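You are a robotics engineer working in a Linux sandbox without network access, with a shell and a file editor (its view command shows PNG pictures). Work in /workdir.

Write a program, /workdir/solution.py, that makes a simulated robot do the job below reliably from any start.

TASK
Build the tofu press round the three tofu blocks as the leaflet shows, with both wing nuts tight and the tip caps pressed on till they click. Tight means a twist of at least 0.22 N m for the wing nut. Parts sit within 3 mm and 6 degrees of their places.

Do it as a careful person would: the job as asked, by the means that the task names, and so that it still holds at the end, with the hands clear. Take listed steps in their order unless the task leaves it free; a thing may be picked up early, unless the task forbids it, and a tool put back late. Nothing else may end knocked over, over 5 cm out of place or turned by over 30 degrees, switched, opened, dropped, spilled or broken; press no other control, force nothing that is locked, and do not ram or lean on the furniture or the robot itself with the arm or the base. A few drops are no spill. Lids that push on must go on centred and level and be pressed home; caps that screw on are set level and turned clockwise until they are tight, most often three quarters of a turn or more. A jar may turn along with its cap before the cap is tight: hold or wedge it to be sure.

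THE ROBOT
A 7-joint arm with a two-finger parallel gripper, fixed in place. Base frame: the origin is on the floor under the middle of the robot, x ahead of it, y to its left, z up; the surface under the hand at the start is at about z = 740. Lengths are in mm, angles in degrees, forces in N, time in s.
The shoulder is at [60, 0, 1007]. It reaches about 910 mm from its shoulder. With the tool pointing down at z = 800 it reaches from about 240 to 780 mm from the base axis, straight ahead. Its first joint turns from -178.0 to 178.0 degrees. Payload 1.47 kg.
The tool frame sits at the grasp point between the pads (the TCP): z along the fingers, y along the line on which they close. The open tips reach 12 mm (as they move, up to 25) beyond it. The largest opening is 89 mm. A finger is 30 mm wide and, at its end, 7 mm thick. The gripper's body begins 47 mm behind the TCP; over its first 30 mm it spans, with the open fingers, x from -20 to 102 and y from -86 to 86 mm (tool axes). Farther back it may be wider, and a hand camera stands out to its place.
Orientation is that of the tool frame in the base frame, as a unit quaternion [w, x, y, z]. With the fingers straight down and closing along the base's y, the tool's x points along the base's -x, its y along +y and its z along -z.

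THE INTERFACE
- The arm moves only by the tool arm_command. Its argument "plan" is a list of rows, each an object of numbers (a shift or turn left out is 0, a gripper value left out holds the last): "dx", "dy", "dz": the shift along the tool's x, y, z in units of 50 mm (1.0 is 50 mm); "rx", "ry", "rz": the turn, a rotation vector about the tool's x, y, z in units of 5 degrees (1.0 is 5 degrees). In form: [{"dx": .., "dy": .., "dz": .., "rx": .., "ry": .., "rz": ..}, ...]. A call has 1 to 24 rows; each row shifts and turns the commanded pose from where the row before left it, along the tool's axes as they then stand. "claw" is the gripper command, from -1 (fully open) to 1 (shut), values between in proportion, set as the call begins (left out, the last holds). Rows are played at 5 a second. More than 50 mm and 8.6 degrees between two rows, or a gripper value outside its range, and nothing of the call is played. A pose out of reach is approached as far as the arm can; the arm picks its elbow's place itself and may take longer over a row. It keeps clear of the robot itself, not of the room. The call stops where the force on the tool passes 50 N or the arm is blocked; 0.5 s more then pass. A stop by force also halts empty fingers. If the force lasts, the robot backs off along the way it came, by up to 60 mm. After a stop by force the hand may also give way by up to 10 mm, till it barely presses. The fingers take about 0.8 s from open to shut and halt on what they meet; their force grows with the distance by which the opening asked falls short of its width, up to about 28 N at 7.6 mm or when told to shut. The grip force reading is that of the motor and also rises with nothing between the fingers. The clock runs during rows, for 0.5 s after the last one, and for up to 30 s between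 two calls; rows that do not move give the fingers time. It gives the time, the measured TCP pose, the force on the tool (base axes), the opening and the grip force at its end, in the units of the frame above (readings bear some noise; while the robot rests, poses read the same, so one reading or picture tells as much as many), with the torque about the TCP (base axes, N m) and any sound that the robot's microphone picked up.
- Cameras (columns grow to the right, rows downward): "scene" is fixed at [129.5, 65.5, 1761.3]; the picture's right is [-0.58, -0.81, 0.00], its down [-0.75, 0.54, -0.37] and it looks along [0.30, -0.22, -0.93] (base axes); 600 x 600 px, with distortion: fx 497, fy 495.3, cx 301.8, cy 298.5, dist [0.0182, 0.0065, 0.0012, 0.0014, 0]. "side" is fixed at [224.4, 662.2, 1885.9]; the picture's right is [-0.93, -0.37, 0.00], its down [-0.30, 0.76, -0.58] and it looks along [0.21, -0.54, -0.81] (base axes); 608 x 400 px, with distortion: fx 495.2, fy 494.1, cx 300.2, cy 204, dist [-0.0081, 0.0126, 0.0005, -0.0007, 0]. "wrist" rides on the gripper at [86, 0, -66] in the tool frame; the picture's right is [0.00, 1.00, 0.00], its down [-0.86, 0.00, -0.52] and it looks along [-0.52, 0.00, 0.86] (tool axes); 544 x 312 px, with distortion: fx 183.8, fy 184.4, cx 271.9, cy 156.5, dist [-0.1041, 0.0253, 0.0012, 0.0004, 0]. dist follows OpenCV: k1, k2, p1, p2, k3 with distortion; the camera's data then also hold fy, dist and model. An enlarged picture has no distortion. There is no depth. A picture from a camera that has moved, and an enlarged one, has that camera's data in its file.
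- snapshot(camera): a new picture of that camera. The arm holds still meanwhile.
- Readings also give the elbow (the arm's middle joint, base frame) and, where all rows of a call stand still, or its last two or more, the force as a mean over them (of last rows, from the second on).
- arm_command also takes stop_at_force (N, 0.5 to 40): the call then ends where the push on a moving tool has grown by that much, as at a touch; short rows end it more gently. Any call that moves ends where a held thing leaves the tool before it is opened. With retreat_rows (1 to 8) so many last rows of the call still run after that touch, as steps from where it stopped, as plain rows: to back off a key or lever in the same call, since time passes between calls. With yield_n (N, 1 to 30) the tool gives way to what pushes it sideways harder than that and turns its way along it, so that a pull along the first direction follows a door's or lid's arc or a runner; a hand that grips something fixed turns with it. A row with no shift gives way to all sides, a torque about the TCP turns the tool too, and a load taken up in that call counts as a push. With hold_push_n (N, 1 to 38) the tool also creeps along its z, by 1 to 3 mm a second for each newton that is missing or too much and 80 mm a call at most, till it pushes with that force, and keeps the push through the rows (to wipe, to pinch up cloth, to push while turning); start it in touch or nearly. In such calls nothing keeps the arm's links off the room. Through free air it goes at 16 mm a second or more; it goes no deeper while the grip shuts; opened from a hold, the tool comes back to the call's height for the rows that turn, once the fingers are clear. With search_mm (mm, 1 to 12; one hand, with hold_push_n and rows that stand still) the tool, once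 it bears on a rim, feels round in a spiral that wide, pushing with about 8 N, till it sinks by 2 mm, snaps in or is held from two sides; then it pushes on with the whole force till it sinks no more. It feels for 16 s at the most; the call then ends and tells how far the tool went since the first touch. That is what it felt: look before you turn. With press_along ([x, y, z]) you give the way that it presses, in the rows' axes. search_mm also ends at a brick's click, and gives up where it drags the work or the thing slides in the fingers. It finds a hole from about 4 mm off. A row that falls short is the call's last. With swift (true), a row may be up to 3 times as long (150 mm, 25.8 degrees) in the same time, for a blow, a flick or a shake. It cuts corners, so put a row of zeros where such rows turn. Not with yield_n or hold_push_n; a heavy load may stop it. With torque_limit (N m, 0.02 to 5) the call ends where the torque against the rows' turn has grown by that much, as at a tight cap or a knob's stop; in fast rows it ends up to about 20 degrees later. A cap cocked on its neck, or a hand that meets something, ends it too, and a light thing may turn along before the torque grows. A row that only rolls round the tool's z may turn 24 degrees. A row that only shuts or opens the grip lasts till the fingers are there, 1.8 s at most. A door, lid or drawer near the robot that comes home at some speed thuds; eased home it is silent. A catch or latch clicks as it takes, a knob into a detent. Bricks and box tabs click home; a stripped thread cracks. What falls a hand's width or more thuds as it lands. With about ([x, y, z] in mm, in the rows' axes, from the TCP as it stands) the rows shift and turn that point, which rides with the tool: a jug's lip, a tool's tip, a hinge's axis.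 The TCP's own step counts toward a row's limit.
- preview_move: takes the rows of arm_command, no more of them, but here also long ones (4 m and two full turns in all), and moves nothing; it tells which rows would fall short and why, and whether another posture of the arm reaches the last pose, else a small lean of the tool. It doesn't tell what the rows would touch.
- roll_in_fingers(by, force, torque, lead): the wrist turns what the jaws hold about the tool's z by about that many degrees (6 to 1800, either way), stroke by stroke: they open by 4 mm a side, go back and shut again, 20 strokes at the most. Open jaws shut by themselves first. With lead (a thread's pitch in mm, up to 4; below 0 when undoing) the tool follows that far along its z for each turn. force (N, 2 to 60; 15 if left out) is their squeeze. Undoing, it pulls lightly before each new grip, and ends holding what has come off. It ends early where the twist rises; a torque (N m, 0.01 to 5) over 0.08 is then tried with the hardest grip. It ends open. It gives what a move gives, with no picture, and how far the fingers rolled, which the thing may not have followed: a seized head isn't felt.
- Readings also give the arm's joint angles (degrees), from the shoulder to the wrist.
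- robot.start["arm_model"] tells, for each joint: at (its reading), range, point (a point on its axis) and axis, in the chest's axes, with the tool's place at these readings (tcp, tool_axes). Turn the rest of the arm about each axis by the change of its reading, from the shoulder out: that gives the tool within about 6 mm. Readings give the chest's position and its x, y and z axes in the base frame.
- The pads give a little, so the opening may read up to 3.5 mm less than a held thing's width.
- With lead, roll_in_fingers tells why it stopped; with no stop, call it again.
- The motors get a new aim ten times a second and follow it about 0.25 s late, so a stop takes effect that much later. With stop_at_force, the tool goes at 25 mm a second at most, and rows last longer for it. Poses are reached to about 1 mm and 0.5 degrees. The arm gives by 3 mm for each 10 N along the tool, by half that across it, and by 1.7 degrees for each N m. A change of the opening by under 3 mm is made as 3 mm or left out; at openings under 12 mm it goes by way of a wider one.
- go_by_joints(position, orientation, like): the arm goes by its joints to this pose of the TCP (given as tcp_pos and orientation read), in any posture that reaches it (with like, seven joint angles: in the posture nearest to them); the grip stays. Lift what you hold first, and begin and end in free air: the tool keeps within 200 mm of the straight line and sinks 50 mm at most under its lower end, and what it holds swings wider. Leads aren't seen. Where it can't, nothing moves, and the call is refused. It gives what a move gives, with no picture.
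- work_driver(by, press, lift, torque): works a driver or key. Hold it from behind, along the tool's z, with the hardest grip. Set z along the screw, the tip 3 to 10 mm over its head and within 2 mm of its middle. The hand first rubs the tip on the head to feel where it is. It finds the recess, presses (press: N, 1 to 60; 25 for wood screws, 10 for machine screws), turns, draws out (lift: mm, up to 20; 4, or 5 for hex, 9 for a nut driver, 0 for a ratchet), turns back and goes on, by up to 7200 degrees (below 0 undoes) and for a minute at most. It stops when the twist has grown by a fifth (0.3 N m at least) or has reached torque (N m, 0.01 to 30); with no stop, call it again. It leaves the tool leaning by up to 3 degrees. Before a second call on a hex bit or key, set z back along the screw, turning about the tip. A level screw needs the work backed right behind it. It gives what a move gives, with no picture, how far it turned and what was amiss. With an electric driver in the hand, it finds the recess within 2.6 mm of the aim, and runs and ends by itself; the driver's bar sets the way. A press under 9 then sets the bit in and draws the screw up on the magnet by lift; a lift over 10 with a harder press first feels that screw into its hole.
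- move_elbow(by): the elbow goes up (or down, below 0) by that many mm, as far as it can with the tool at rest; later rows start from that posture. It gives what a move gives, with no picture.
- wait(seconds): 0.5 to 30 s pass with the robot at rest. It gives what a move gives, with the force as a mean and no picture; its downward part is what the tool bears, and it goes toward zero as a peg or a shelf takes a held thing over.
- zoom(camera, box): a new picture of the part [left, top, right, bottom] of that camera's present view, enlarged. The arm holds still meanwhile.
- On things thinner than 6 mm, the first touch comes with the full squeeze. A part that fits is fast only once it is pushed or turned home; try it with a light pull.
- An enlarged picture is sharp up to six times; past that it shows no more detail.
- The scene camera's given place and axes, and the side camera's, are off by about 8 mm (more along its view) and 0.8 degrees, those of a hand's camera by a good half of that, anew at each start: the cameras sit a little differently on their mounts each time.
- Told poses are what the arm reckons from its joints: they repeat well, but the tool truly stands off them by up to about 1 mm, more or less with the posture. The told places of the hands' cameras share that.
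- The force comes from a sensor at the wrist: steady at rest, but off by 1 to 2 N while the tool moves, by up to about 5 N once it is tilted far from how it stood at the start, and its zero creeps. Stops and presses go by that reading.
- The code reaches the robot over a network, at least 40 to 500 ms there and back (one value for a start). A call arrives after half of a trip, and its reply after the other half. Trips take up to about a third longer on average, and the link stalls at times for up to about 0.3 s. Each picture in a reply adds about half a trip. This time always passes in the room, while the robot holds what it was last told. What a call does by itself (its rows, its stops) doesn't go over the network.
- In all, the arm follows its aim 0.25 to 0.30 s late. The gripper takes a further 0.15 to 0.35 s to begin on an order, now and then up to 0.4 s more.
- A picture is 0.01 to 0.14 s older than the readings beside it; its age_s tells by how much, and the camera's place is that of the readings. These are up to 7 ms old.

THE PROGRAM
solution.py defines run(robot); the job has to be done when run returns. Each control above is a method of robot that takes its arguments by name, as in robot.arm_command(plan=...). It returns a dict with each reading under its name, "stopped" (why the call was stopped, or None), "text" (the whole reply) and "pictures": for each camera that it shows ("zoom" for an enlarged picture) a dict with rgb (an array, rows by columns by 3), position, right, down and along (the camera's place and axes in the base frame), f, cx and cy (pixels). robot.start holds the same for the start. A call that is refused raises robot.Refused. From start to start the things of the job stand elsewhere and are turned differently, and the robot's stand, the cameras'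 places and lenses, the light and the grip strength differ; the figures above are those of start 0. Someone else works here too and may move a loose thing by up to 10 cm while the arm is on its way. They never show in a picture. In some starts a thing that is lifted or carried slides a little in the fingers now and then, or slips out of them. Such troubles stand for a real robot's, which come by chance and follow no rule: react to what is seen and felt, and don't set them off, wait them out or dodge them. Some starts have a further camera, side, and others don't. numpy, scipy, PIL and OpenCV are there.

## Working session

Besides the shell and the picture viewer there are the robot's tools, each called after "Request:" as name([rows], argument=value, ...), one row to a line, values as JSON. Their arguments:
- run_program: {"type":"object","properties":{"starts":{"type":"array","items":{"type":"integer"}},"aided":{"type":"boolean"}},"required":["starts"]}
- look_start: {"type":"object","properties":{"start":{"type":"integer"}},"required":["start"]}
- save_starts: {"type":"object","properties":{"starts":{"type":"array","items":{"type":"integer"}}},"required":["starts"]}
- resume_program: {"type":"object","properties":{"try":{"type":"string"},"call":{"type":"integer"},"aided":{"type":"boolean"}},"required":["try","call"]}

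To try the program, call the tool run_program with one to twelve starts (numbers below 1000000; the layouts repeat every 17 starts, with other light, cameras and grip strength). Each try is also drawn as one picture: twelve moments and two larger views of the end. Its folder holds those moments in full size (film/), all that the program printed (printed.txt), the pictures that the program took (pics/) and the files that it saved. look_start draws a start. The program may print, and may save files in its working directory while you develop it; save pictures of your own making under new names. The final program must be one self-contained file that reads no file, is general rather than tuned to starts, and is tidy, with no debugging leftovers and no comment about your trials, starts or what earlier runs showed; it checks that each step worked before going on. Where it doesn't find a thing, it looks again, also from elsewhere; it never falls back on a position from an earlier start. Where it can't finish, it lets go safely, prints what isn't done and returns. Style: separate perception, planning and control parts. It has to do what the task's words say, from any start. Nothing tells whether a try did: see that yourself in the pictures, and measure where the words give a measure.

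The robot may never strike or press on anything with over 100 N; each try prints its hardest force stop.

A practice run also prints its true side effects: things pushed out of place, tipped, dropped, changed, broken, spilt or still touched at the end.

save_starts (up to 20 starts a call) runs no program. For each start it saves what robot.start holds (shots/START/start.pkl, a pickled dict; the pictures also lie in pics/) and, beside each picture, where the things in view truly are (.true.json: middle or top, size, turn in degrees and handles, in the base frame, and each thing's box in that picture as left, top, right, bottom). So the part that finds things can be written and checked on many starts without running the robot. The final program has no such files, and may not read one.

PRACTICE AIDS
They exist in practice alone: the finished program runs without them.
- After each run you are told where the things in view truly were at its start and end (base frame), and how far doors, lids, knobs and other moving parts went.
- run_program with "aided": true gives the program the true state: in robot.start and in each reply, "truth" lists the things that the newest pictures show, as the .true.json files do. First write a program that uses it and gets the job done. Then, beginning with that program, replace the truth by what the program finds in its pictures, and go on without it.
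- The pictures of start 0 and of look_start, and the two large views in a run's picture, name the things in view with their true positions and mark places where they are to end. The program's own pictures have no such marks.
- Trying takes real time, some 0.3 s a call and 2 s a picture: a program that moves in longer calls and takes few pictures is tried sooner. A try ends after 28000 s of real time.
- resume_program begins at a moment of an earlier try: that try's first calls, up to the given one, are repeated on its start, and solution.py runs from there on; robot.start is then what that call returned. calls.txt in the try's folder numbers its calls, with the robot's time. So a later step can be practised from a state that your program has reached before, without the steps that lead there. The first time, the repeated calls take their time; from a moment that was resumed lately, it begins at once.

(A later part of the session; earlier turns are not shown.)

```bash
cd /workdir && cat src/h_search.py && cat src/g_control.py
```

```text
from g_control import *  # BUILD-DROP

# ======================================================================================
# The job: looking for things
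# ======================================================================================


def drum(centre, radius, heights):
    return np.array([centre + turn(Z, angle) @ [radius, 0, height] for angle in range(0, 360, 30) for height in heights])


class Scout:
    """Takes the wrist camera round and keeps the world up to date."""

    OVERVIEW_HEIGHT, PATCH_RADIUS = 470.0, 230.0

    def __init__(self, arm, world):
        self.arm, self.world, self.camera = arm, world, Camera(arm)

    def _bearing(self, point):
        return heading(self.world.kinematics.outward(point))

    def _view_from(self, tool, points, tiles):
        """A list with the view from a pose; it is empty if the hand can't get there."""
        try:
            if tool is None:
                return []
            self.arm.travel(self.world, tool)
        except Setback:
            return []
        if self.arm.opening < WIDEST - 5:
            self.arm.grip(WIDEST)
        self.arm.rest()
        view = self.camera.view(points, tiles)
        view.screens += [(shape, frame) for shape, frame in self.world.fixtures if shape is LEAFLET.shape]
        return [view]

    def _views_round(self, target, distance, directions, points, tiles, subject=None):
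        views = []
        for direction in directions:
            used = [view.camera[:3, 3] - target for view in views]
            views += self._view_from(plan_view(self.world, target, distance, direction, unlike=used, subject=subject),
                                     points, tiles)
        return views

    def _overview(self, bearing, aside=0):
        reach, pitch = (400, 27) if aside else (460, 45)
        position = self.world.kinematics.shoulder * [1, 1, 0] + turn(Z, bearing + aside) @ [reach, 0, self.world.table]
        tool = pose(position + self.OVERVIEW_HEIGHT * Z, pointing_down(bearing + aside / 2) @ turn(Y, pitch))
        return self._view_from(tool, None, 4)

    def _table(self, step, heights=(0,), radius=950):
        return self.world.spots(self.world.kinematics.shoulder, radius, step, heights)

    def _spot_base(self, bearing):
        """Looks in one direction after another till the base is in view."""
        for aside in (0, 35, -35, 70, -70, 105, -105):
            for view in self._overview(bearing + aside):
                view.tint = mat_tint([view], self._table(10))
                for fit in find(BASE, [view], self._table(BASE.grain), play=3, least=FAIR):
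                    eye = view.camera[:3, 3]
                    position = eye + (fit.frame[:3, 3] - eye) * (self.world.table - eye[2]) / (fit.frame[2, 3] - eye[2])
                    yield pose(position, turn(Z, heading(fit.frame[:3, 0])))

    def survey(self, bearing):
        """Finds the base, the camera's true mount, the mats, the leaflet and the parts."""
        world, camera = self.world, self.camera
        for world.base in self._spot_base(bearing):
            middle = world.base[:3, 3] + 50 * Z
            bearing = self._bearing(middle)
            overviews = [view for aside in (-28, 0, 28) for view in self._overview(bearing, aside)]
            outline, views = np.vstack([drum(middle, 150, [-45]), drum(middle, 115, [100])]), []
            for side, roll in ((-90, -150), (180, -75), (-90, 0), (90, 0), (180, 75), (90, 150)):
                views += self._view_from(plan_view(world, middle, 370, leaning(bearing + side, 31), (roll, 0.7 * roll)),
                                         outline, 2)
            camera.align(views + overviews)
            fit, mount = calibrate(views + overviews, world.base)
            if fit.edges > FAIR:
                break
        else:
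            raise Setback("the base of the press was not found")
        world.base, world.table = fit.frame, fit.frame[2, 3] - 0.4
        camera.mount, camera.tint = mount, mat_tint(overviews, self._table(10))
        for view in overviews:
            view.tint = camera.tint
        self._find_furniture(overviews)
        mats, views = sorted((frame for _, frame in world.mats), key=lambda frame: gap(frame, self.arm.tool)[0]), []
        for mat in mats:
            views += self._patch_views(mat[:3, 3])
            self._find_rack(mat, views[-3:])
        self._collect(views, [mat[:3, 3] for mat in mats], self.PATCH_RADIUS)
        self._collect(overviews, [world.kinematics.shoulder], 950)

    def _find_furniture(self, overviews):
        world = self.world
        for fit in find(LEAFLET, [overviews[len(overviews) // 2]], self._table(LEAFLET.grain, radius=1100), play=2):
            world.fixtures.append((LEAFLET.shape, judged(LEAFLET, fit.frame, overviews, (6, 4, 2, 1)).frame))
        for view in overviews:
            view.screens += world.fixtures
        for fit in find(MAT, overviews, self._table(MAT.grain), 2, least=FAIR):
            position = (*fit.frame[:2, 3], world.table + MAT_THICKNESS / 2)
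            world.mats.append((MAT.shape, pose(position, turn(Z, heading(fit.frame[:3, 0])))))

    def _find_rack(self, mat, views):
        rack = rack_shape()
        fit = max((fit_shape(rack, mat @ twin, views, (3, 2, 1, 0.6), (mat @ twin, stiffness(1, 0.1))) for twin in MAT.twins()),
                  key=lambda fit: fit.edges)
        if fit.edges > 0.15:
            self.world.fixtures.append((rack, fit.frame))

    def _collect(self, views, centres, radius):
        """Adds to the world the parts that the views show round some points and that it still lacks."""
        world = self.world
        for kind in sorted(LEAFLET_ORDER, key=lambda kind: -kind.radius):
            if views and world.missing(kind):
                spots = np.vstack([world.spots(centre, radius, kind.grain, kind.levels) for centre in centres])
                for fit in find(kind, views, spots, world.missing(kind), world.things() + world.fixtures[:1]):
                    world.parts.append(Part(kind, world.rested(kind, fit.frame)))

    def _patch_views(self, centre, turned=0):
        """Looks over a patch of the table from three sides."""
        target = np.append(centre[:2], self.world.table + MAT_THICKNESS)
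        sides = [leaning(self._bearing(target) + side + turned, 21) for side in (90, 180, -90)]
        return self._views_round(target, 470, sides, drum(target, self.PATCH_RADIUS, (0, 30)), 4)

    def _sightings(self, kind, centre, thorough):
        """Fits of a part round a point: lying as usual and then, if thorough, at any height and turned in any way."""
        world, views = self.world, self._patch_views(centre)
        known = world.things() + world.fixtures[:1]
        if views:
            yield from find(kind, views, world.spots(centre, self.PATCH_RADIUS, kind.grain, kind.levels), 1, known)
        if views and thorough:
            views += self._patch_views(centre, 45)
            for view in views:
                view.screens += world.things()
            coarse = max(kind.grain, kind.radius / 7)
            for ups, grain, radius in ((None, kind.grain, 200), (all_ups(kind), coarse, 150)):
                yield from find(kind, views, world.perches(centre, radius, grain, kind.radius), 2, known, least=FAIR, ups=ups, grain=grain)

    def search(self, kind, near):
        """Looks for a missing part: round a point first, then on the press, then farther and farther away."""
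        world, base = self.world, self.world.base[:3, 3]
        patches = [patch for patch in self._table(260, radius=800) if abs(wrap(self._bearing(patch) - self._bearing(base))) < 85]
        patches.sort(key=lambda patch: np.linalg.norm(patch - near))
        for centre, thorough in [(near, True), (base, True)] + [(patch, False) for patch in patches]:
            for fit in self._sightings(kind, centre, thorough):
                part = Part(kind, fit.frame)
                if self.inspect(part):
                    return world.parts.append(part)
        raise Setback(f"the {kind.name} was not found")

    def _close_views(self, part, turned=0):
        kind, frame = part.kind, part.frame
        bearing, tilt = heading(frame[:3, 0]) + 50, 24
        if kind.round:
            bearing, tilt = (heading(frame[:3, 2]), 34) if abs(frame[2, 2]) < 0.5 else (self._bearing(frame[:3, 3]) + 90, 24)
        points = drum(frame[:3, 3], kind.radius + 12, (-kind.radius / 3, kind.radius / 3))
        sides = [leaning(bearing + side + turned, tilt) for side in (0, 180)]
        views = self._views_round(frame[:3, 3], 165 + kind.radius, sides, points, 1, part)
        for view in views:
            view.screens += self._near(part)
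        return views

    def _near(self, part):
        return [(shape, frame) for shape, frame in self.world.things(part) if gap(frame, part.frame)[0] < 170]

    def inspect(self, part):
        """Measures a loose part from close by. Returns the views, or None if it is not there."""
        for turned in (0, 80):
            views = self._close_views(part, turned)
            if views:
                fit = polished(part.kind, part.frame, views, self.world.table)
                if fit.score < SURE:
                    spots = self.world.spots(part.frame[:3, 3], 20, part.kind.grain, part.kind.levels)
                    fit = max([fit] + find(part.kind, views, spots, 1, self._near(part)), key=lambda fit: fit.score)
                if fit.score > GOOD:
                    part.frame = self.world.rested(part.kind, fit.frame)
                    return views
                if fit.score < FAIR / 2:
                    break
        return None

    def glance(self, part, views):
        """A last look from where the hand stands. Returns the part's pose, or None if it is no longer there."""
        kind = part.kind
        view = self.camera.view(apply(part.frame, kind.shape.corners * 1.2))
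        view.screens += self._near(part)
        alone = judged(kind, part.frame, [view], (1.5, 1, 0.6), (part.frame, stiffness(0.2, 0.3)))
        if alone.edges < FAIR or kind.mismatch(alone.frame, part.frame) > 3:
            return None
        return self.world.rested(kind, fit_shape(kind.shape, part.frame, views + [view], (0.8, 0.5, 0.4),
                                                 (part.frame, stiffness(1, (0.03, 0.03, 1)))).frame)

    def held(self, part, load, proof):
        """Where a held part sits in the hand."""
        view = self.camera.view(apply(self.arm.tool @ load, part.kind.shape.corners * (1 + 12 / part.kind.radius)),
                                1 + 2 * (part.kind.radius > 50))
        return fit_in_hand(part.kind, load, view, proof)

    def check_base(self, part, load):
        """The base's pose as seen from where the hand stands with a part, or None if it is no longer there."""
        world = self.world
        view = self.camera.view(apply(world.base, BASE.shape.skin), 4)
        view.screens += [(other.kind.shape, other.frame) for other in world.parts if other.place is not None]
        view.screens += [(part.kind.shape, view.tool @ load)]
        fit = fit_shape(BASE.shape, world.base, [view], (2.5, 1.5, 1, 0.6, 0.4),
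                        (world.base, stiffness((1, 1, 0.01), (0.002, 0.002, 0.3))))
        if view.shows(apply(world.base, BASE.shape.skin)).mean() < 0.1:
            return world.base
        return self._on_table(fit.frame) if fit.edges > FAIR else None

    def _on_table(self, base):
        return pose((*base[:2, 3], self.world.base[2, 3]), turn(Z, heading(base[:3, 0])))

    def find_base_again(self):
        world = self.world
        for turned in (0, 45):
            views = self._patch_views(world.base[:3, 3], turned)
            for fit in find(BASE, views, world.spots(world.base[:3, 3], 150, BASE.grain), least=FAIR / 2):
                frame = min((fit.frame @ twin for twin in BASE.twins()), key=lambda frame: gap(frame, world.base)[1])
                return world.set_base(self._on_table(frame))
        raise Setback("the base of the press was not found")

    def examine(self, part):
        """The pose of a part that has been put in its place or above it, or None if it is not seen there."""
        kind, seat = part.kind, pose((self.world.base @ part.place)[:3, 3], part.frame[:3, :3])
        starts = [shifted(seat, height * Z) @ pose(rotation=turn(Z, angle))
                  for height in np.arange(0, max(kind.slides) + 9, 3) for angle in range(0, 180, 20 if kind is NUT else 180)]
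        for turned in (0, 80, 40):
            views = self._close_views(part, turned)
            fit = max((fit_shape(kind.shape, start, views, (2, 1.5, 1, 0.6, 0.4), (start, stiffness(0.5, (0.5, 0.5, 5))), 0.1)
                       for start in starts), key=lambda fit: fit.edges)
            if fit.edges > FAIR:
                return kind.righted(fit.frame)
        return None
from f_grasp import *  # BUILD-DROP

# ======================================================================================
# Control: the arm, the gripper and the wrist camera
# ======================================================================================


class Setback(Exception):
    """A step did not work out."""


class Arm:
    """Moves the tool. It keeps an estimate of the commanded pose (aim), from which the rows of a call count."""

    BENT_WRIST = 22.0

    def __init__(self, robot):
        self.robot, self.state = robot, robot.start
        self.aim, self.readings, self.sounds = self.tool, 1, ""

    @property
    def tool(self):
        return pose(self.state["tcp_pos"], Rotation.from_quat(np.roll(self.state["orientation"], -1)).as_matrix())

    @property
    def joints(self):
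        return np.array(self.state["joint angles"], float)

    @property
    def opening(self):
        return float(self.state["grip_width"])

    @property
    def squeeze(self):
        return float(self.state["grasp_force"])

    @property
    def force(self):
        return np.array(self.state.get("mean force", self.state["wrist_force"]), float)

    @property
    def twist(self):
        """The torque against a clockwise turn of the fingers."""
        return float(np.array(self.state["torque"]) @ -self.tool[:3, 2])

    @property
    def clicked(self):
        return "snap" in self.sounds or "click" in self.sounds

    def _note(self, state):
        self.state = state
        self.sounds += str(state.get("heard") or "")

    def _rows(self, goals, speed, spin):
        """Rows that lead through poses. They are played in whole tenths, so each makes up for the one before."""
        rows, at = [], self.aim
        for start, goal in zip((self.aim,) + goals, goals):
            distance, angle = gap(start, goal)
            count = int(np.ceil(max(distance / (speed / 5), angle / (spin / 5), 1)))
            for i in range(count):
                step = inverse(at) @ nudged(start, offset(start, goal) * (i + 1) / count)
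                shift, rotation = np.round(step[:3, 3], 1), np.round(turn_vector(step), 1)
                rows.append(dict(zip(("dx", "dy", "dz", "rx", "ry", "rz"), np.r_[shift / 50, rotation / 5].tolist())))
                at = at @ nudged(np.eye(4), np.r_[shift, np.radians(rotation)])
        return rows

    def move(self, *goals, speed=120.0, spin=35.0, settle=2, **limits):
        """Goes through poses in straight lines (mm and degrees a second). Returns why it stopped, if it did."""
        rows, before = self._rows(goals, speed, spin) + [{}] * settle, ((self.aim,) + goals)[-2]
        for first in range(0, len(rows), 24):
            self._note(self.robot.arm_command(plan=rows[first:first + 24], **limits))
            if self.state["stopped"]:
                self.aim, self.readings = self.tool, 1
                return self.state["stopped"]
        tool, self.aim = self.tool, goals[-1]
        if np.linalg.norm(self.force) < 3 and gap(before, self.aim)[0] > 1.5:
            self.readings, error = self.readings + 1, offset(self.aim, tool)
            self.aim = nudged(self.aim, error / (min(self.readings, 3) if np.linalg.norm(error[:3]) < 1.2 else 1.1))
        return None

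    def approach(self, goal, touch):
        """Goes to a pose, slowly at the end, unless it touches something with that force. Returns whether it did."""
        last = shifted(goal, 6 * unit(self.aim[:3, 3] - goal[:3, 3]))
        return bool(self.move(last, speed=25, settle=0, stop_at_force=touch) or self.move(goal, speed=8, stop_at_force=touch))

    def settle_at(self, goal, points):
        """Brings some points of the tool frame exactly to a pose. The joints stick over short ways, so it takes a run-up."""
        for attempt in range(3):
            self.move(shifted(goal, turn(Z, 120 * attempt) @ [2, 0, 3]), goal, speed=40)
            if np.abs(apply(goal - self.tool, points)[:, :2]).max() < 0.35:
                return

    def _way(self, planner, goal):
        """A clear way to a pose. Where there is none from here, the hand first rises."""
        for _ in range(4):
            way = planner.corners(self.joints, goal)
            if way:
                return way
            if planner.kinematics.solve(goal) is None or self.aim[2, 3] > planner.world.table + 300:
                break
            self.move(shifted(self.aim, 50 * Z), speed=25, stop_at_force=8)
        raise Setback("there is no clear way")

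    def travel(self, world, goal, part=None, load=None):
        """Goes to a pose by joint moves; the load is the pose in the tool frame of a part in the fingers."""
        for tool, joints in self._way(WayPlanner(world, self.opening, part, load), goal):
            orientation = np.roll(Rotation.from_matrix(tool[:3, :3]).as_quat(), 1)
            try:
                self._note(self.robot.go_by_joints(position=tool[:3, 3].tolist(), orientation=orientation.tolist(),
                                                   like=joints.tolist()))
                self.aim, self.readings = self.tool, 1
            except self.robot.Refused:
                self.move(*[world.kinematics.forward(posture)[0] for posture in postures_between(self.joints, joints, 24)], tool)
            if self.state["stopped"] or gap(self.tool, tool)[0] > 10:
                raise Setback(self.state["stopped"] or "the arm fell short")

    def carry(self, world, goal, part, load):
        """Takes a part to a pose low and slowly, so that it can't fall or fly far. Returns whether it got there.

        Only where the wrist has to stretch out on the way does it go by joint moves.
        """
        planner = WayPlanner(world, self.opening, part, load)
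        way = self._way(planner, goal)
        if min(self.joints[5], *(joints[5] for _, joints in way)) > self.BENT_WRIST:
            if self.move(*planner.low_path(self.joints, way), speed=150, spin=40):
                return False
        if gap(self.tool, goal)[0] > 5:
            self.travel(world, goal, part, load)
        return True

    def grip(self, opening):
        claw = float(np.clip(1 - 2 * opening / WIDEST, -1, 1))
        self._note(self.robot.arm_command(plan=[{}], claw=claw))
        if self.state["stopped"]:
            self.aim, self.readings = self.tool, 1
            self.rest()

    def rest(self):
        self._note(self.robot.wait(seconds=0.5))


class Camera:
    """Takes enlarged pictures with the wrist camera."""

    FIELD = np.array([1.5, 0.85])
    SHARPEST = 6.0

    def __init__(self, arm):
        lens = arm.robot.start["pictures"]["wrist"]
        self.arm, self.tint, self.readings = arm, np.zeros(3), []
        self.told_mount, self.told_shift = inverse(arm.tool) @ self._told_place(lens), np.zeros(3)
        self.mount = self.told_mount
        self.size = np.array(lens["rgb"].shape[1::-1], float)
        self.matrix = np.array([[lens["f"], 0, lens["cx"]], [0, lens.get("fy", lens["f"]), lens["cy"]], [0, 0, 1]])
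        self.distortion = np.array(lens.get("dist", np.zeros(5)), float)

    def _zoom(self, low, high):
        """The picture of a box given in undistorted picture coordinates at a depth of 1."""
        rays = grid(np.linspace(low[0], high[0], 3), np.linspace(low[1], high[1], 3), [1])
        pixels = cv2.projectPoints(rays, np.zeros(3), np.zeros(3), self.matrix, self.distortion)[0][:, 0]
        box = np.clip([pixels.min(0) - 1, pixels.max(0) + 1], 0, self.size)
        return self.arm.robot.zoom(camera="wrist", box=box.ravel().tolist())["pictures"]["zoom"]

    @staticmethod
    def _told_place(picture):
        axes = Rotation.from_matrix(np.transpose([picture["right"], picture["down"], picture["along"]]))
        return pose(picture["position"], axes.as_matrix())

    def _tool_at(self, place):
        """The tool's pose from the camera's told place, which is finer than the arm's reading."""
        return shifted(place @ inverse(self.told_mount), -self.told_shift)

    def align(self, views):
        """Matches the camera's told places so far to the arm's readings, and corrects the given views by that."""
        viewpoints = [shifted(view.tool, self.told_shift) @ self.told_mount for view in views]
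        tools, places = np.swapaxes(self.readings, 0, 1)
        rows = [np.hstack([tool[:3, :3], np.eye(3)]) for tool in tools] + [np.diag([0, 0, 0, 0.25, 0.25, 0.8])]
        shifts = np.linalg.lstsq(np.vstack(rows), np.r_[(places - tools)[:, :3, 3].ravel(), np.zeros(6)], rcond=None)[0]
        rotation = Rotation.from_matrix(np.swapaxes(tools, 1, 2)[:, :3, :3] @ places[:, :3, :3]).mean().as_matrix()
        self.told_mount, self.told_shift = pose(shifts[:3], rotation), shifts[3:]
        for view, place in zip(views, viewpoints):
            view.tool = self._tool_at(place)

    def view(self, points=None, tiles=1):
        """A view that shows the given points (or all ahead of the fingers), pieced from so many pictures."""
        low, high = -self.FIELD, self.FIELD * [1, 0.2]
        if points is not None:
            local = apply(inverse(self.arm.tool @ self.mount), points)
            flat = np.clip(local[:, :2] / np.maximum(local[:, 2:], 5), -self.FIELD, self.FIELD)
            low, high = flat.min(0), flat.max(0)
        whole = self.size / self.matrix[0, 0]
        layouts = [np.array([across, down]) for across in range(1, tiles + 1) for down in range(1, tiles // across + 1)]
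        zooms = [min(self.SHARPEST, *(whole * layout / (high - low + 1e-6))) for layout in layouts]
        best = int(np.argmax([zoom * 0.97 ** layout.prod() for zoom, layout in zip(zooms, layouts)]))
        layout, span = layouts[best], np.minimum(whole * layouts[best] / zooms[best], 2 * self.FIELD)
        low = np.clip((low + high - span) / 2, -self.FIELD, self.FIELD - span)
        cells = grid(range(layout[0]), range(layout[1]))
        pictures = [self._zoom(low + span * cell / layout, low + span * (cell + 1) / layout) for cell in cells]
        rgb, focal, centre = pictures[0]["rgb"], pictures[0]["f"], (pictures[0]["cx"], pictures[0]["cy"])
        if len(pictures) > 1:
            focal = max(picture["f"] for picture in pictures)
            centre, size = -low * focal, (span * focal).astype(int)
            rgb = np.zeros((size[1], size[0], 3), np.uint8)
            for cell, picture in zip(cells, pictures):
                scale = focal / picture["f"]
                warp = np.column_stack([scale * np.eye(2), centre - scale * np.array([picture["cx"], picture["cy"]])])
                left, top = (size * cell / layout).astype(int)
                rgb[top:, left:] = cv2.warpAffine(picture["rgb"], warp, size.tolist(), flags=cv2.INTER_CUBIC,
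                                                  borderMode=cv2.BORDER_REPLICATE)[top:, left:]
        place = self._told_place(pictures[-1])
        self.readings.append((self.arm.tool, place))
        return View(rgb, focal, centre, self._tool_at(place), self.mount, self.arm.opening, self.tint)
```

```bash
cd /workdir && cat src/b_parts.py && cat src/c_fit.py
```

```text
from a_geometry import *  # BUILD-DROP

# ======================================================================================
# Models: the hand, the parts of the press, and where the leaflet puts them
# ======================================================================================

WIDEST = 88.8
PAD_HALF_WIDTH, PAD_LENGTH = 15.0, 37.0
CAMERA_MOUNT = pose((86.5, 0, -66.6), [[0, -0.856, -0.517], [1, 0, 0], [0, -0.517, 0.856]])

# Heights and distances in the frame of the press, whose origin is the middle of its underside.
FLOOR, POST_X, SHOULDER, POST_TOP = 16.0, 98.0, 100.0, 150.0
WALL_X, WALL_Y, TOFU_PITCH = 58.0, 34.0, 33.0
TOFU_SIZE, THREAD_PITCH, MAT_THICKNESS = np.array([31.0, 50.0, 42.0]), 1.25, 10.0


def tip_depth(opening):
    """How far the finger tips reach beyond the TCP: they swing on links of 55 mm."""
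    return np.sqrt(55.0 ** 2 - (opening / 2 - 8.9) ** 2) - 30.2


def gripper_shape(opening, whole=True):
    """The whole hand, or just its fingers, in the tool frame. All but the fingers has some room to spare."""
    return _gripper_shape(round(float(opening)), whole)


@functools.lru_cache(maxsize=None)
def _gripper_shape(opening, whole):
    shape, inner, tip = Shape(8), opening / 2, tip_depth(opening)
    for side in (-1, 1):
        shape.box((-16, side * inner, tip - 38), (16, side * (inner + 6.8), tip))
        shape.box((-8.5, side * (inner + 6), tip - 40), (8.5, side * (inner + 15), tip - 7.5))
        shape.box((-18, side * min(inner + 2, 25), -50), (18, side * (inner + 21), tip - 38))
        shape.box((-12, side * (inner + 20), -90), (12, side * (58 + 0.75 * inner), tip - 47))
    if whole:
        shape.spacing = 20
        shape.box((-22, -57, -77), (22, 57, -45.5))
        shape.slab([(-42, -155), (42, -155), (33, -75), (-33, -75)], -57, 57, solid=True)
        shape.slab([(30, -145), (119, -105), (104, -61), (72, -66), (30, -118)], -17, 17, solid=True)
    return shape


def base_shape():
    shape = Shape(6).block((-125, -75, 0), (125, 75, FLOOR))
    for side in (-1, 1):
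        shape.box((-125, side * 75, 0), (125, side * 70.3, 20), 0.4, 0.5)
        shape.box((side * 125, -75, 0), (side * 120.3, 75, 20), 0.4, 0.5)
    shape.spacing = 3
    for side in (-1, 1):
        x = side * POST_X
        shape.rod(x, 0, 6.9, FLOOR, SHOULDER, 0.4).ring((x, 0, SHOULDER - 0.4), 6.9, 90, 0, 0.3)
        shape.rod(x, 0, 3.9, SHOULDER, POST_TOP - 1).ring((x, 0, POST_TOP), 3.0, 90, 90)
        shape.rod(side * 40, 0, 2.9, FLOOR, 21).ring((side * 40, 0, 21.5), 2.9, 90, 0, 0.8)
        for y in (-WALL_Y, WALL_Y):
            shape.box((side * 75.6, y - 9.4, FLOOR), (side * 80, y + 9.4, 27), 0.4)
            for cheek in (-1, 1):
                shape.box((side * 75.6, y + cheek * 5.5, FLOOR), (side * 65.3, y + cheek * 9.4, 27), 0.4)
    return shape


def plate_shape():
    shape = Shape(3).box((-52, -28, -5), (52, 28, 5), 0.3)
    for x, y, face in itertools.product(range(-40, 41, 16), (-16, 0, 16), (-1, 1)):
        shape.ring((x, y, 5 * face), 3.5 if abs(x) == 40 and y == 0 else 1.7, 90 * face, 90 * face, weight=0.5)
    return shape


def tofu_shape(size):
    return Shape(3).box(-size / 2, size / 2, 1.7)


def wall_shape(half_length, slot_x, up):
    """A wall with two slots to half its height, which open upward (up 1) or downward (-1)."""
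    inner, outer = slot_x - 5.6, slot_x + 5.6
    half = [(half_length, -30), (half_length, 30), (outer, 30), (outer, -0.4), (inner, -0.4), (inner, 30)]
    outline = half + [(-x, z) for x, z in half[::-1]]
    shape = Shape(3.3).slab([(up * x, up * z) for x, z in outline], -5, 5, 0.4)
    for left, right, top in ((-half_length, half_length, -0.4), (-half_length, -outer, 30),
                             (-inner, inner, 30), (outer, half_length, 30)):
        low, high = sorted((-30 * up, top * up))
        shape.block((left, -5, low), (right, 5, high))
    return shape


def bar_shape():
    shape = Shape(4).box((-113, -14, -6), (113, 14, 6), 0.4)
    for side, face in itertools.product((-1, 1), repeat=2):
        shape.ring((side * POST_X, 0, 6 * face), 4.7, 90 * face, 90 * face)
    return shape


def washer_shape():
    shape = Shape(2).rod(0, 0, 12.05, -3.5, 3.5).block((-8, -8, -4), (8, 8, 4))
    for face in (-1, 1):
        shape.ring((0, 0, 3.5 * face), 12.05, 90 * face, 0).ring((0, 0, 3.4 * face), 4.45, 90 * face, 90 * face)
    return shape


def nut_shape():
    shape = Shape(1.9).rod(0, 0, 9, -10, 2.2).ring((0, 0, 2.7), 9, 90, 0, 0.6).ring((0, 0, -10), 9, -90, 0, 0.6)
    shape.ring((0, 0, 2.1), 4.3, 90, 90).ring((0, 0, -9.8), 4.3, -90, -90)
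    wing = [(8.5, -8), (19.8, -3.8), (20.6, 7.3), (18.6, 9.6), (13.4, 9.9), (8.5, 2.6)]
    for outline in (wing, [(-x, z) for x, z in wing[::-1]]):
        shape.slab(outline, -1.9, 1.9, 0.3, solid=True, skip=[5])
    return shape


def cap_shape():
    """The closed end is chamfered and the open end is sharp; the outline there tells them apart."""
    shape = Shape(2).rod(0, 0, 7.8, -8, 7).block((-4.5, -4.5, 0), (4.5, 4.5, 8))
    shape.ring((0, 0, 7), 7.8, 45, 0).ring((0, 0, 8), 6.5, 90, 45).ring((0, 0, -8), 7.8, -90, 0)
    return shape.ring((0, 0, 8), 5.8, 90, 90, weight=0.4).ring((0, 0, -8), 5.6, -90, -90, weight=0.4)


def leaflet_shape():
    """The leaflet's board in the plane of x and y, with the prop behind it."""
    return Shape(12).slab([(-150, 0), (-25, -216), (150, 0)], -211, 211, solid=True, skip=[0, 1]).line(
        (-150, -211, 0), (-150, 211, 0), Z, -X).line((150, -211, 0), (150, 211, 0), Z, X)


def rack_shape():
    """The ribs that carry the bar (at -x) and the walls on one of the mats, in that mat's frame."""
    shape = Shape(5).box((-140, -64, 5), (-100, -56, 13)).box((-140, 56, 5), (-100, 64, 13))
    for x, side in itertools.product((-60, 0, 60, 120), (-1, 1)):
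        shape.box((x + side * 6, -24, 5), (x + side * 10, 24, 13))
    return shape


@dataclass(eq=False)
class Hold:
    """A way to take a part: the line on which the fingers close, the width, and the face they touch."""

    axis: np.ndarray
    width: float
    face: np.ndarray
    depths: tuple
    offsets: tuple


def flat_hold(axis, width, low, high, depths, offsets):
    return Hold(axis, width, grid(*[spaced(a, b, 1.5) if a < b else [a] for a, b in zip(low, high)]),
                depths, offsets)


@dataclass(eq=False)
class Kind:
    """A kind of part, in a frame at its middle with z up as it is built in.

    rests: the directions that can point up when it lies on a level face, the handiest first
    leans: the same when it leans on a mat's edge
    levels: the heights above the table on which it usually lies
    entry: from how high above its place it has to go straight down
    grain: the step in which it is searched for
    slides: heights above its place at which it may be let go; it slides down to the first by itself
    """

    name: str
    shape: Shape
    colour: str
    places: list
    holds: list
    rests: tuple
    entry: float
    grain: float
    slides: tuple = (0,)
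    leans: tuple = ()
    levels: tuple = (0, MAT_THICKNESS)
    reversible: bool = False
    round: bool = False
    on_post: bool = False

    @property
    def radius(self):
        return float(np.linalg.norm(self.shape.corners, axis=1).max())

    def below(self, rotation):
        """How far the part reaches below its middle when it is turned so."""
        return float(-(self.shape.corners @ rotation[2, :3]).min())

    def righted(self, frame):
        """Of the poses that look alike, the one whose z points up the most."""
        return frame @ pose(rotation=turn(Y, 180)) if self.reversible and frame[2, 2] < 0 else frame

    def twins(self):
        """The turns that leave the part as it is."""
        flips = [np.eye(3), turn(Y, 180)][:1 + self.reversible]
        return [pose(rotation=turn(Z, a) @ flip) for flip in flips for a in (0, 180)]

    def ups(self, rest):
        """The directions in the part that are as good as a given one."""
        return np.unique([np.round(twin[:3, :3] @ rest, 3) + 0 for twin in self.twins()], axis=0)

    def squared(self, frame):
        """The same pose of a round part, with its y level."""
        return frame @ pose(rotation=turn(Z, heading(frame[2, :3]) * self.round))

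    def resting(self, frame):
        """The index of the rest that comes nearest to a pose."""
        return int(np.argmax([(self.ups(rest) @ self.squared(frame)[2, :3]).max() for rest in self.rests]))

    def levelled(self, frame, rank=None):
        """The nearest pose in which the part lies on a level face, in the rest with a given index or in any."""
        ups = self.ups(self.rests[self.resting(frame) if rank is None else rank]) @ self.squared(frame)[:3, :3].T
        return pose(frame[:3, 3], turn_between(ups[ups[:, 2].argmax()], Z) @ frame[:3, :3])

    def mismatch(self, frame, other):
        """How far (mm) the part's surface lies apart in two poses, at the most."""
        if self.round:
            tilt = angle_between(frame[:3, 2], other[:3, 2])
            angle = min(tilt, 180 - tilt) if self.reversible else tilt
        else:
            angle = min(gap(frame @ twin, other)[1] for twin in self.twins())
        return gap(frame, other)[0] + self.radius * np.radians(angle)

    def error(self, frame, goal):
        """How far a pose is from a goal or from one that looks alike: (mm, degrees)."""
        if self.reversible and frame[:3, 2] @ goal[:3, 2] < 0:
            frame = frame @ pose(rotation=turn(Y, 180))
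        if self.on_post:
            return gap(frame, goal)[0], angle_between(frame[:3, 2], goal[:3, 2])
        return min(gap(frame @ pose(rotation=turn(Z, a)), goal) for a in (0, 180))


def on_posts(height):
    return [pose((side * POST_X, 0, height)) for side in (-1, 1)]


PLATE = Kind("drain plate", plate_shape(), "white", [pose((0, 0, FLOOR + 5))],
             [flat_hold(Y, 56, (-52, 0, -5), (52, 0, 5), (8.3, 7, 5.5), (0, 8, 16, 22, 28, 36))],
             rests=(Z,), entry=13, grain=5, reversible=True)
TOFU = Kind("tofu block", tofu_shape(TOFU_SIZE), "cream",
            [pose((x, 0, FLOOR + 31)) for x in (0, -TOFU_PITCH, TOFU_PITCH)],
            [flat_hold(Y, 50, (-15, 0, -20), (15, 0, 20), (32, 26, 20), (0, 4, 8)),
             flat_hold(X, 31, (0, -24, -20), (0, 24, 20), (32, 26, 20), (0, 6, 12)),
             flat_hold(Z, 42, (-15, -24, 0), (15, 24, 0), (32, 26, 20), (0, 6, 12))],
            rests=(Z, X, Y), entry=46, grain=4.5, leans=((0.35, 0, 0.94), (0, 0.25, 0.97)), reversible=True)
LONG_WALL = Kind("long wall", wall_shape(75, WALL_X, 1), "wood",
                 [pose((0, side * WALL_Y, FLOOR + 30)) for side in (-1, 1)],
                 [flat_hold(Y, 10, (-52, 0, 0), (52, 0, 30), (20, 12, 8), (0, 8, 16, 26, 38)),
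                  flat_hold(Z, 60, (-75, -5, 0), (75, 5, 0), (45, 30, 8.3), (0, 8, 25, 45, 60))],
                 rests=(Z, X, Y), entry=56, grain=5, slides=(0, 2.2, 4, 6))
SHORT_WALL = Kind("short wall", wall_shape(51, WALL_Y, -1), "dark wood",
                  [pose((side * WALL_X, 0, FLOOR + 30), turn(Z, 90)) for side in (-1, 1)],
                  [flat_hold(Y, 10, (-51, 0, 0), (51, 0, 30), (20, 12, 8), (0, 9, 19, 30, 38)),
                   flat_hold(Z, 60, (-51, -5, 0), (51, 5, 0), (30, 20, 8.3), (0, 8, 22, 36))],
                  rests=(Z, X, Y), entry=64, grain=5, slides=(0, 5, 10, 14, 16))
BLOCK = Kind("press block", Shape(4).box((-52, -28, -16), (52, 28, -5.5), 0.5).box((-45, -11, -5.5), (45, 11, 16), 0.6),
             "wood", [pose((0, 0, FLOOR + 68))],
             [flat_hold(Y, 22, (-45, 0, -5), (45, 0, 16), (17, 13, 9), (0, 8, 16, 24, 32)),
              flat_hold(Y, 56, (-52, 0, -16), (52, 0, -6), (30, 18, 9), (0, 11, 24, 38)),
              flat_hold(Z, 10.5, (-52, 14, -10.75), (52, 28, -10.75), (13, 9), (0, 15, 30)),
              flat_hold(Z, 32, (-45, -11, 0), (45, 11, 0), (22, 14, 9), (0, 15, 30))],
             rests=(Z, (0, 0.785, -0.62), (0.951, 0, -0.31), -Z), entry=13, grain=6)
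BAR = Kind("cross bar", bar_shape(), "steel", [pose((0, 0, SHOULDER + 6))],
           [flat_hold(Y, 28, (-80, 0, -6), (80, 0, 6), (10, 8, 6, 4.5), (0, 12, 24, 40, 60)),
            flat_hold(Z, 12, (-80, -14, 0), (80, 14, 0), (16, 11, 7), (0, 12, 24, 40, 60))],
           rests=(Z, Y), entry=55, grain=7, leans=((0, 0.45, 0.9),), levels=(0, 10, 18), reversible=True)
WASHER = Kind("nylon washer", washer_shape(), "white", on_posts(SHOULDER + 16),
              [flat_hold(Y, 24, (0, 0, -3), (0, 0, 3), (5.6, 4.5, 3.2, 2), (0, 4, 7, 10))],
              rests=(Z, X), entry=43, grain=2.5, slides=(0, 3, 8, 16, 24), leans=((0.68, 0, 0.73),),
              reversible=True, round=True, on_post=True)
NUT = Kind("wing nut", nut_shape(), "brass", on_posts(SHOULDER + 30),
           [flat_hold(X, 41.1, (0, 0, -3), (0, 0, 7.5), (13, 10, 7, 4, 2), (0, 4, 7, 10)),
            flat_hold(Y, 18, (0, 0, -9), (0, 0, 2), (10, 7.5, 4), (0, 4, 8)),
            flat_hold(Z, 20, (-12, 0, 0), (12, 0, 0), (7, 4), (0,))],
           rests=(Z, Y, (0, 0.74, -0.67), -Z), entry=35, grain=3, slides=(8, 13, 18),
           leans=((0.5, 0, 0.87), (0, 0.5, 0.87)), on_post=True)
CAP = Kind("tip cap", cap_shape(), "black", on_posts(POST_TOP - 0.5),
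           [flat_hold(Y, 16, (0, 0, -7), (0, 0, 6.5), (11, 9, 6.5, 4.5, 2.5), (0, 4, 7, 10)),
            flat_hold(Z, 16, (-5, -5, 0), (5, 5, 0), (11, 8, 5), (0, 4, 8))],
           rests=(Z, X, -Z), entry=14, grain=2.5, slides=(1,), round=True, on_post=True)

LEAFLET_ORDER = (PLATE, TOFU, LONG_WALL, SHORT_WALL, BLOCK, BAR, WASHER, NUT, CAP)
BASE = Kind("base", base_shape(), "slate", [], [], rests=(Z,), entry=0, grain=9)
MAT = Kind("mat", Shape(10).box((-160, -125, -5), (160, 125, 5), 0.5), "mat", [], [], rests=(Z,), entry=0, grain=12)
LEAFLET = Kind("leaflet", leaflet_shape(), "paper", [], [], rests=((0.866, 0, 0.5),), entry=0, grain=18)
from b_parts import *  # BUILD-DROP

# ======================================================================================
# Perception: pictures, and fitting a shape to their edges
# ======================================================================================


class View:
    """A pinhole picture from the wrist camera, with the pose of the tool that took it."""

    def __init__(self, rgb, focal, centre, tool, mount, opening, tint=np.zeros(3)):
        self.rgb, self.focal, self.centre = rgb, float(focal), np.asarray(centre, float)
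        self.tool, self.mount, self.opening, self.tint = tool, mount, opening, tint
        self.screens = [(gripper_shape(opening, whole=False), tool)]
        self.tone = cv2.GaussianBlur(np.sqrt(rgb.astype(np.float32) + 6.0) * 16.0, (0, 0), 0.8)
        self.cache = {}

    @property
    def camera(self):
        return self.tool @ self.mount

    def project(self, points):
        """Pixels and depths of points in the base frame."""
        camera = self.camera
        local = (np.asarray(points, float) - camera[:3, 3]) @ camera[:3, :3]
        depth = np.maximum(local[..., 2], 1.0)
        return self.focal * local[..., :2] / depth[..., None] + self.centre, depth

    def rays(self, pixels):
        flat = (np.asarray(pixels, float) - self.centre) / self.focal
        return unit(np.concatenate([flat, np.ones(flat.shape[:-1] + (1,))], -1)) @ self.camera[:3, :3].T

    def on_level(self, pixels, height):
        """Where the rays of these pixels meet a level plane."""
        eye, rays = self.camera[:3, 3], self.rays(pixels)
        return eye + rays * ((height - eye[2]) / np.minimum(rays[..., 2:], -1e-3))

    def contains(self, pixels, margin=2):
        rows, columns = self.rgb.shape[:2]
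        return ((pixels >= margin) & (pixels < [columns - 1 - margin, rows - 1 - margin])).all(-1)

    def colours(self, pixels):
        """Redness, yellowness and brightness (as logarithms) at pixels, measured from those of the mats."""
        red, green, blue = np.moveaxis(2 * np.log(sample(self.tone, pixels) / 16), -1, 0)
        return np.stack([red - green, green - blue, green], -1) - self.tint

    def shows(self, points):
        """Which points lie in the picture and behind none of the known screens."""
        shown = self.contains(self.project(points)[0])
        for shape, frame in self.screens:
            back = inverse(frame)
            shown[shown] = ~shape.hides(apply(back, self.camera[:3, 3]), apply(back, points[shown]))
        return shown


def sample(image, pixels):
    """An image's values at pixels of any array shape."""
    flat = pixels.reshape(-1, 2).astype(np.float32)
    padded = np.zeros((len(flat) // 1024 + 1, 1024, 2), np.float32)
    padded.reshape(-1, 2)[:len(flat)] = flat
    values = cv2.remap(image, padded, None, cv2.INTER_LINEAR, borderMode=cv2.BORDER_REPLICATE)
    return values.reshape((-1,) + image.shape[2:])[:len(flat)].reshape(pixels.shape[:-1] + image.shape[2:])


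class EdgeMatch:
    """The visible edge samples of a placed shape in one view, each with the picture's edge near it."""

    HALF_CONTRAST = 4.0

    def __init__(self, shape, frame, view, reach):
        camera = view.camera
        local, tangent, out, weight, outline = shape.seen_from(apply(inverse(frame), camera[:3, 3]))
        shown = view.shows(apply(frame, local))
        self.share = weight[shown].sum() / max(weight.sum(), 1e-6)
        self.points, self.weight, self.outline = apply(frame, local[shown]), weight[shown], outline[shown]
        self.pixels, depth = view.project(self.points)
        self.scale = depth / view.focal
        along = unit(view.project(self.points + 0.1 * tangent[shown] @ frame[:3, :3].T)[0] - self.pixels)
        outward = view.project(self.points + 0.1 * out[shown] @ frame[:3, :3].T)[0] - self.pixels
        self.normals = along[:, ::-1] * [1, -1]
        self.normals *= np.where((self.normals * outward).sum(1) < 0, -1, 1)[:, None]
        slant = -(self.normals * (self.pixels - view.centre)).sum(1) / view.focal
        self.slopes = np.column_stack([self.normals, slant]) @ camera[:3, :3].T
        self.offsets = self.support = np.zeros(len(self.points))
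        if len(self.points):
            self._search(view, along, max(reach / np.median(self.scale), 1.5))

    def _search(self, view, along, reach):
        """Finds for each sample the clearest edge within reach (pixels) across it."""
        steps = np.arange(-int(reach * 1.5) - 3, int(reach * 1.5) + 4)
        line = self.pixels[:, None] + steps[:, None] * self.normals[:, None]
        profile = sum(sample(view.tone, line + shift * along[:, None]) for shift in (-1.5, 0, 1.5)) / 3
        slope = np.linalg.norm(profile[:, 2:] - profile[:, :-2], axis=2) / (2 * np.sqrt(3))
        before, here, after = slope[:, :-2], slope[:, 1:-1], slope[:, 2:]
        place = steps[2:-2] + np.clip((after - before) / (2 * (2 * here - before - after) + 1e-6), -0.5, 0.5)
        clear = np.maximum(here - 0.8, 0)
        merit = (here >= before) * (here > after) * np.exp(-0.5 * (place / reach) ** 2)
        best = np.argmax(merit * clear / (clear + 3 * self.HALF_CONTRAST), 1)
        pick = np.arange(len(best)), best
        self.offsets = place[pick] * self.scale
        self.support = (merit * clear / (clear + self.HALF_CONTRAST))[pick]

    def trust(self, spread):
        """Robust weights of the samples, given how far (mm) they may still be off."""
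        spread = np.maximum(spread, 0.7 * self.scale)
        return self.weight * self.support / (1 + (self.offsets / spread) ** 2) / spread ** 2

    def jacobian(self, pivot):
        """How the samples move across their edges as the shape shifts and turns about a pivot."""
        return np.hstack([self.slopes, np.cross(self.points - pivot, self.slopes)])


def stiffness(shift, tilt, rotation=None):
    """The weight matrix of a prior: standard deviations in mm and degrees along a frame's axes."""
    spread = np.concatenate([np.broadcast_to(shift, 3), np.radians(np.broadcast_to(tilt, 3))])
    axes = np.kron(np.eye(2), np.eye(3) if rotation is None else rotation)
    return axes @ np.diag(1 / spread ** 2) @ axes.T


@dataclass
class Fit:
    """A pose with how well the pictures' edges and its looks bear it out (0 to 1)."""

    frame: np.ndarray
    edges: float
    matches: list = field(default_factory=list, repr=False)
    looks: float = 1.0

    @property
    def score(self):
        return self.edges * self.looks


def fit_shape(shape, frame, views, reaches=(3, 2, 1.2, 0.8, 0.5, 0.4), prior=None, play=0.08):
    """Moves a shape till its edges lie on those of the views.

    The prior is a pose and its stiffness. Each view may shift a little (play), as the arm's own
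    idea of its pose is not exact.
    """
    anchor, hold = prior or (frame, stiffness(10, 15))
    count = len(views)
    shifts = np.zeros((count, 3))
    for reach in reaches:
        matches = [EdgeMatch(shape, shifted(frame, s), view, reach) for s, view in zip(shifts, views)]
        jacobians = [match.jacobian(frame[:3, 3]) for match in matches]
        for spread in (reach, reach / 2, reach / 3):
            matrix = np.diag(np.r_[np.zeros(6), np.full(3 * count, (play if count > 1 else 1e-3) ** -2)])
            matrix[:6, :6] = hold
            pull = matrix @ np.concatenate([offset(frame, anchor), -shifts.ravel()])
            for i, (match, jacobian) in enumerate(zip(matches, jacobians)):
                columns = np.r_[0:6, 6 + 3 * i:9 + 3 * i]
                rows = np.hstack([jacobian, match.slopes])
                weighted = rows.T * match.trust(spread)
                matrix[np.ix_(columns, columns)] += weighted @ rows
                pull[columns] += weighted @ match.offsets
            step = np.linalg.solve(matrix, pull)
            frame, shifts = nudged(frame, step), shifts + step[6:].reshape(-1, 3)
            for match, jacobian, shift in zip(matches, jacobians, step[6:].reshape(-1, 3)):
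                match.offsets = match.offsets - jacobian @ step[:6] - match.slopes @ shift
    matches = [EdgeMatch(shape, shifted(frame, s), view, 0.4) for s, view in zip(shifts, views)]
    weight = sum(match.weight.sum() for match in matches)
    return Fit(frame, float(sum(match.weight @ match.support for match in matches) / (weight + 3)), matches)
```

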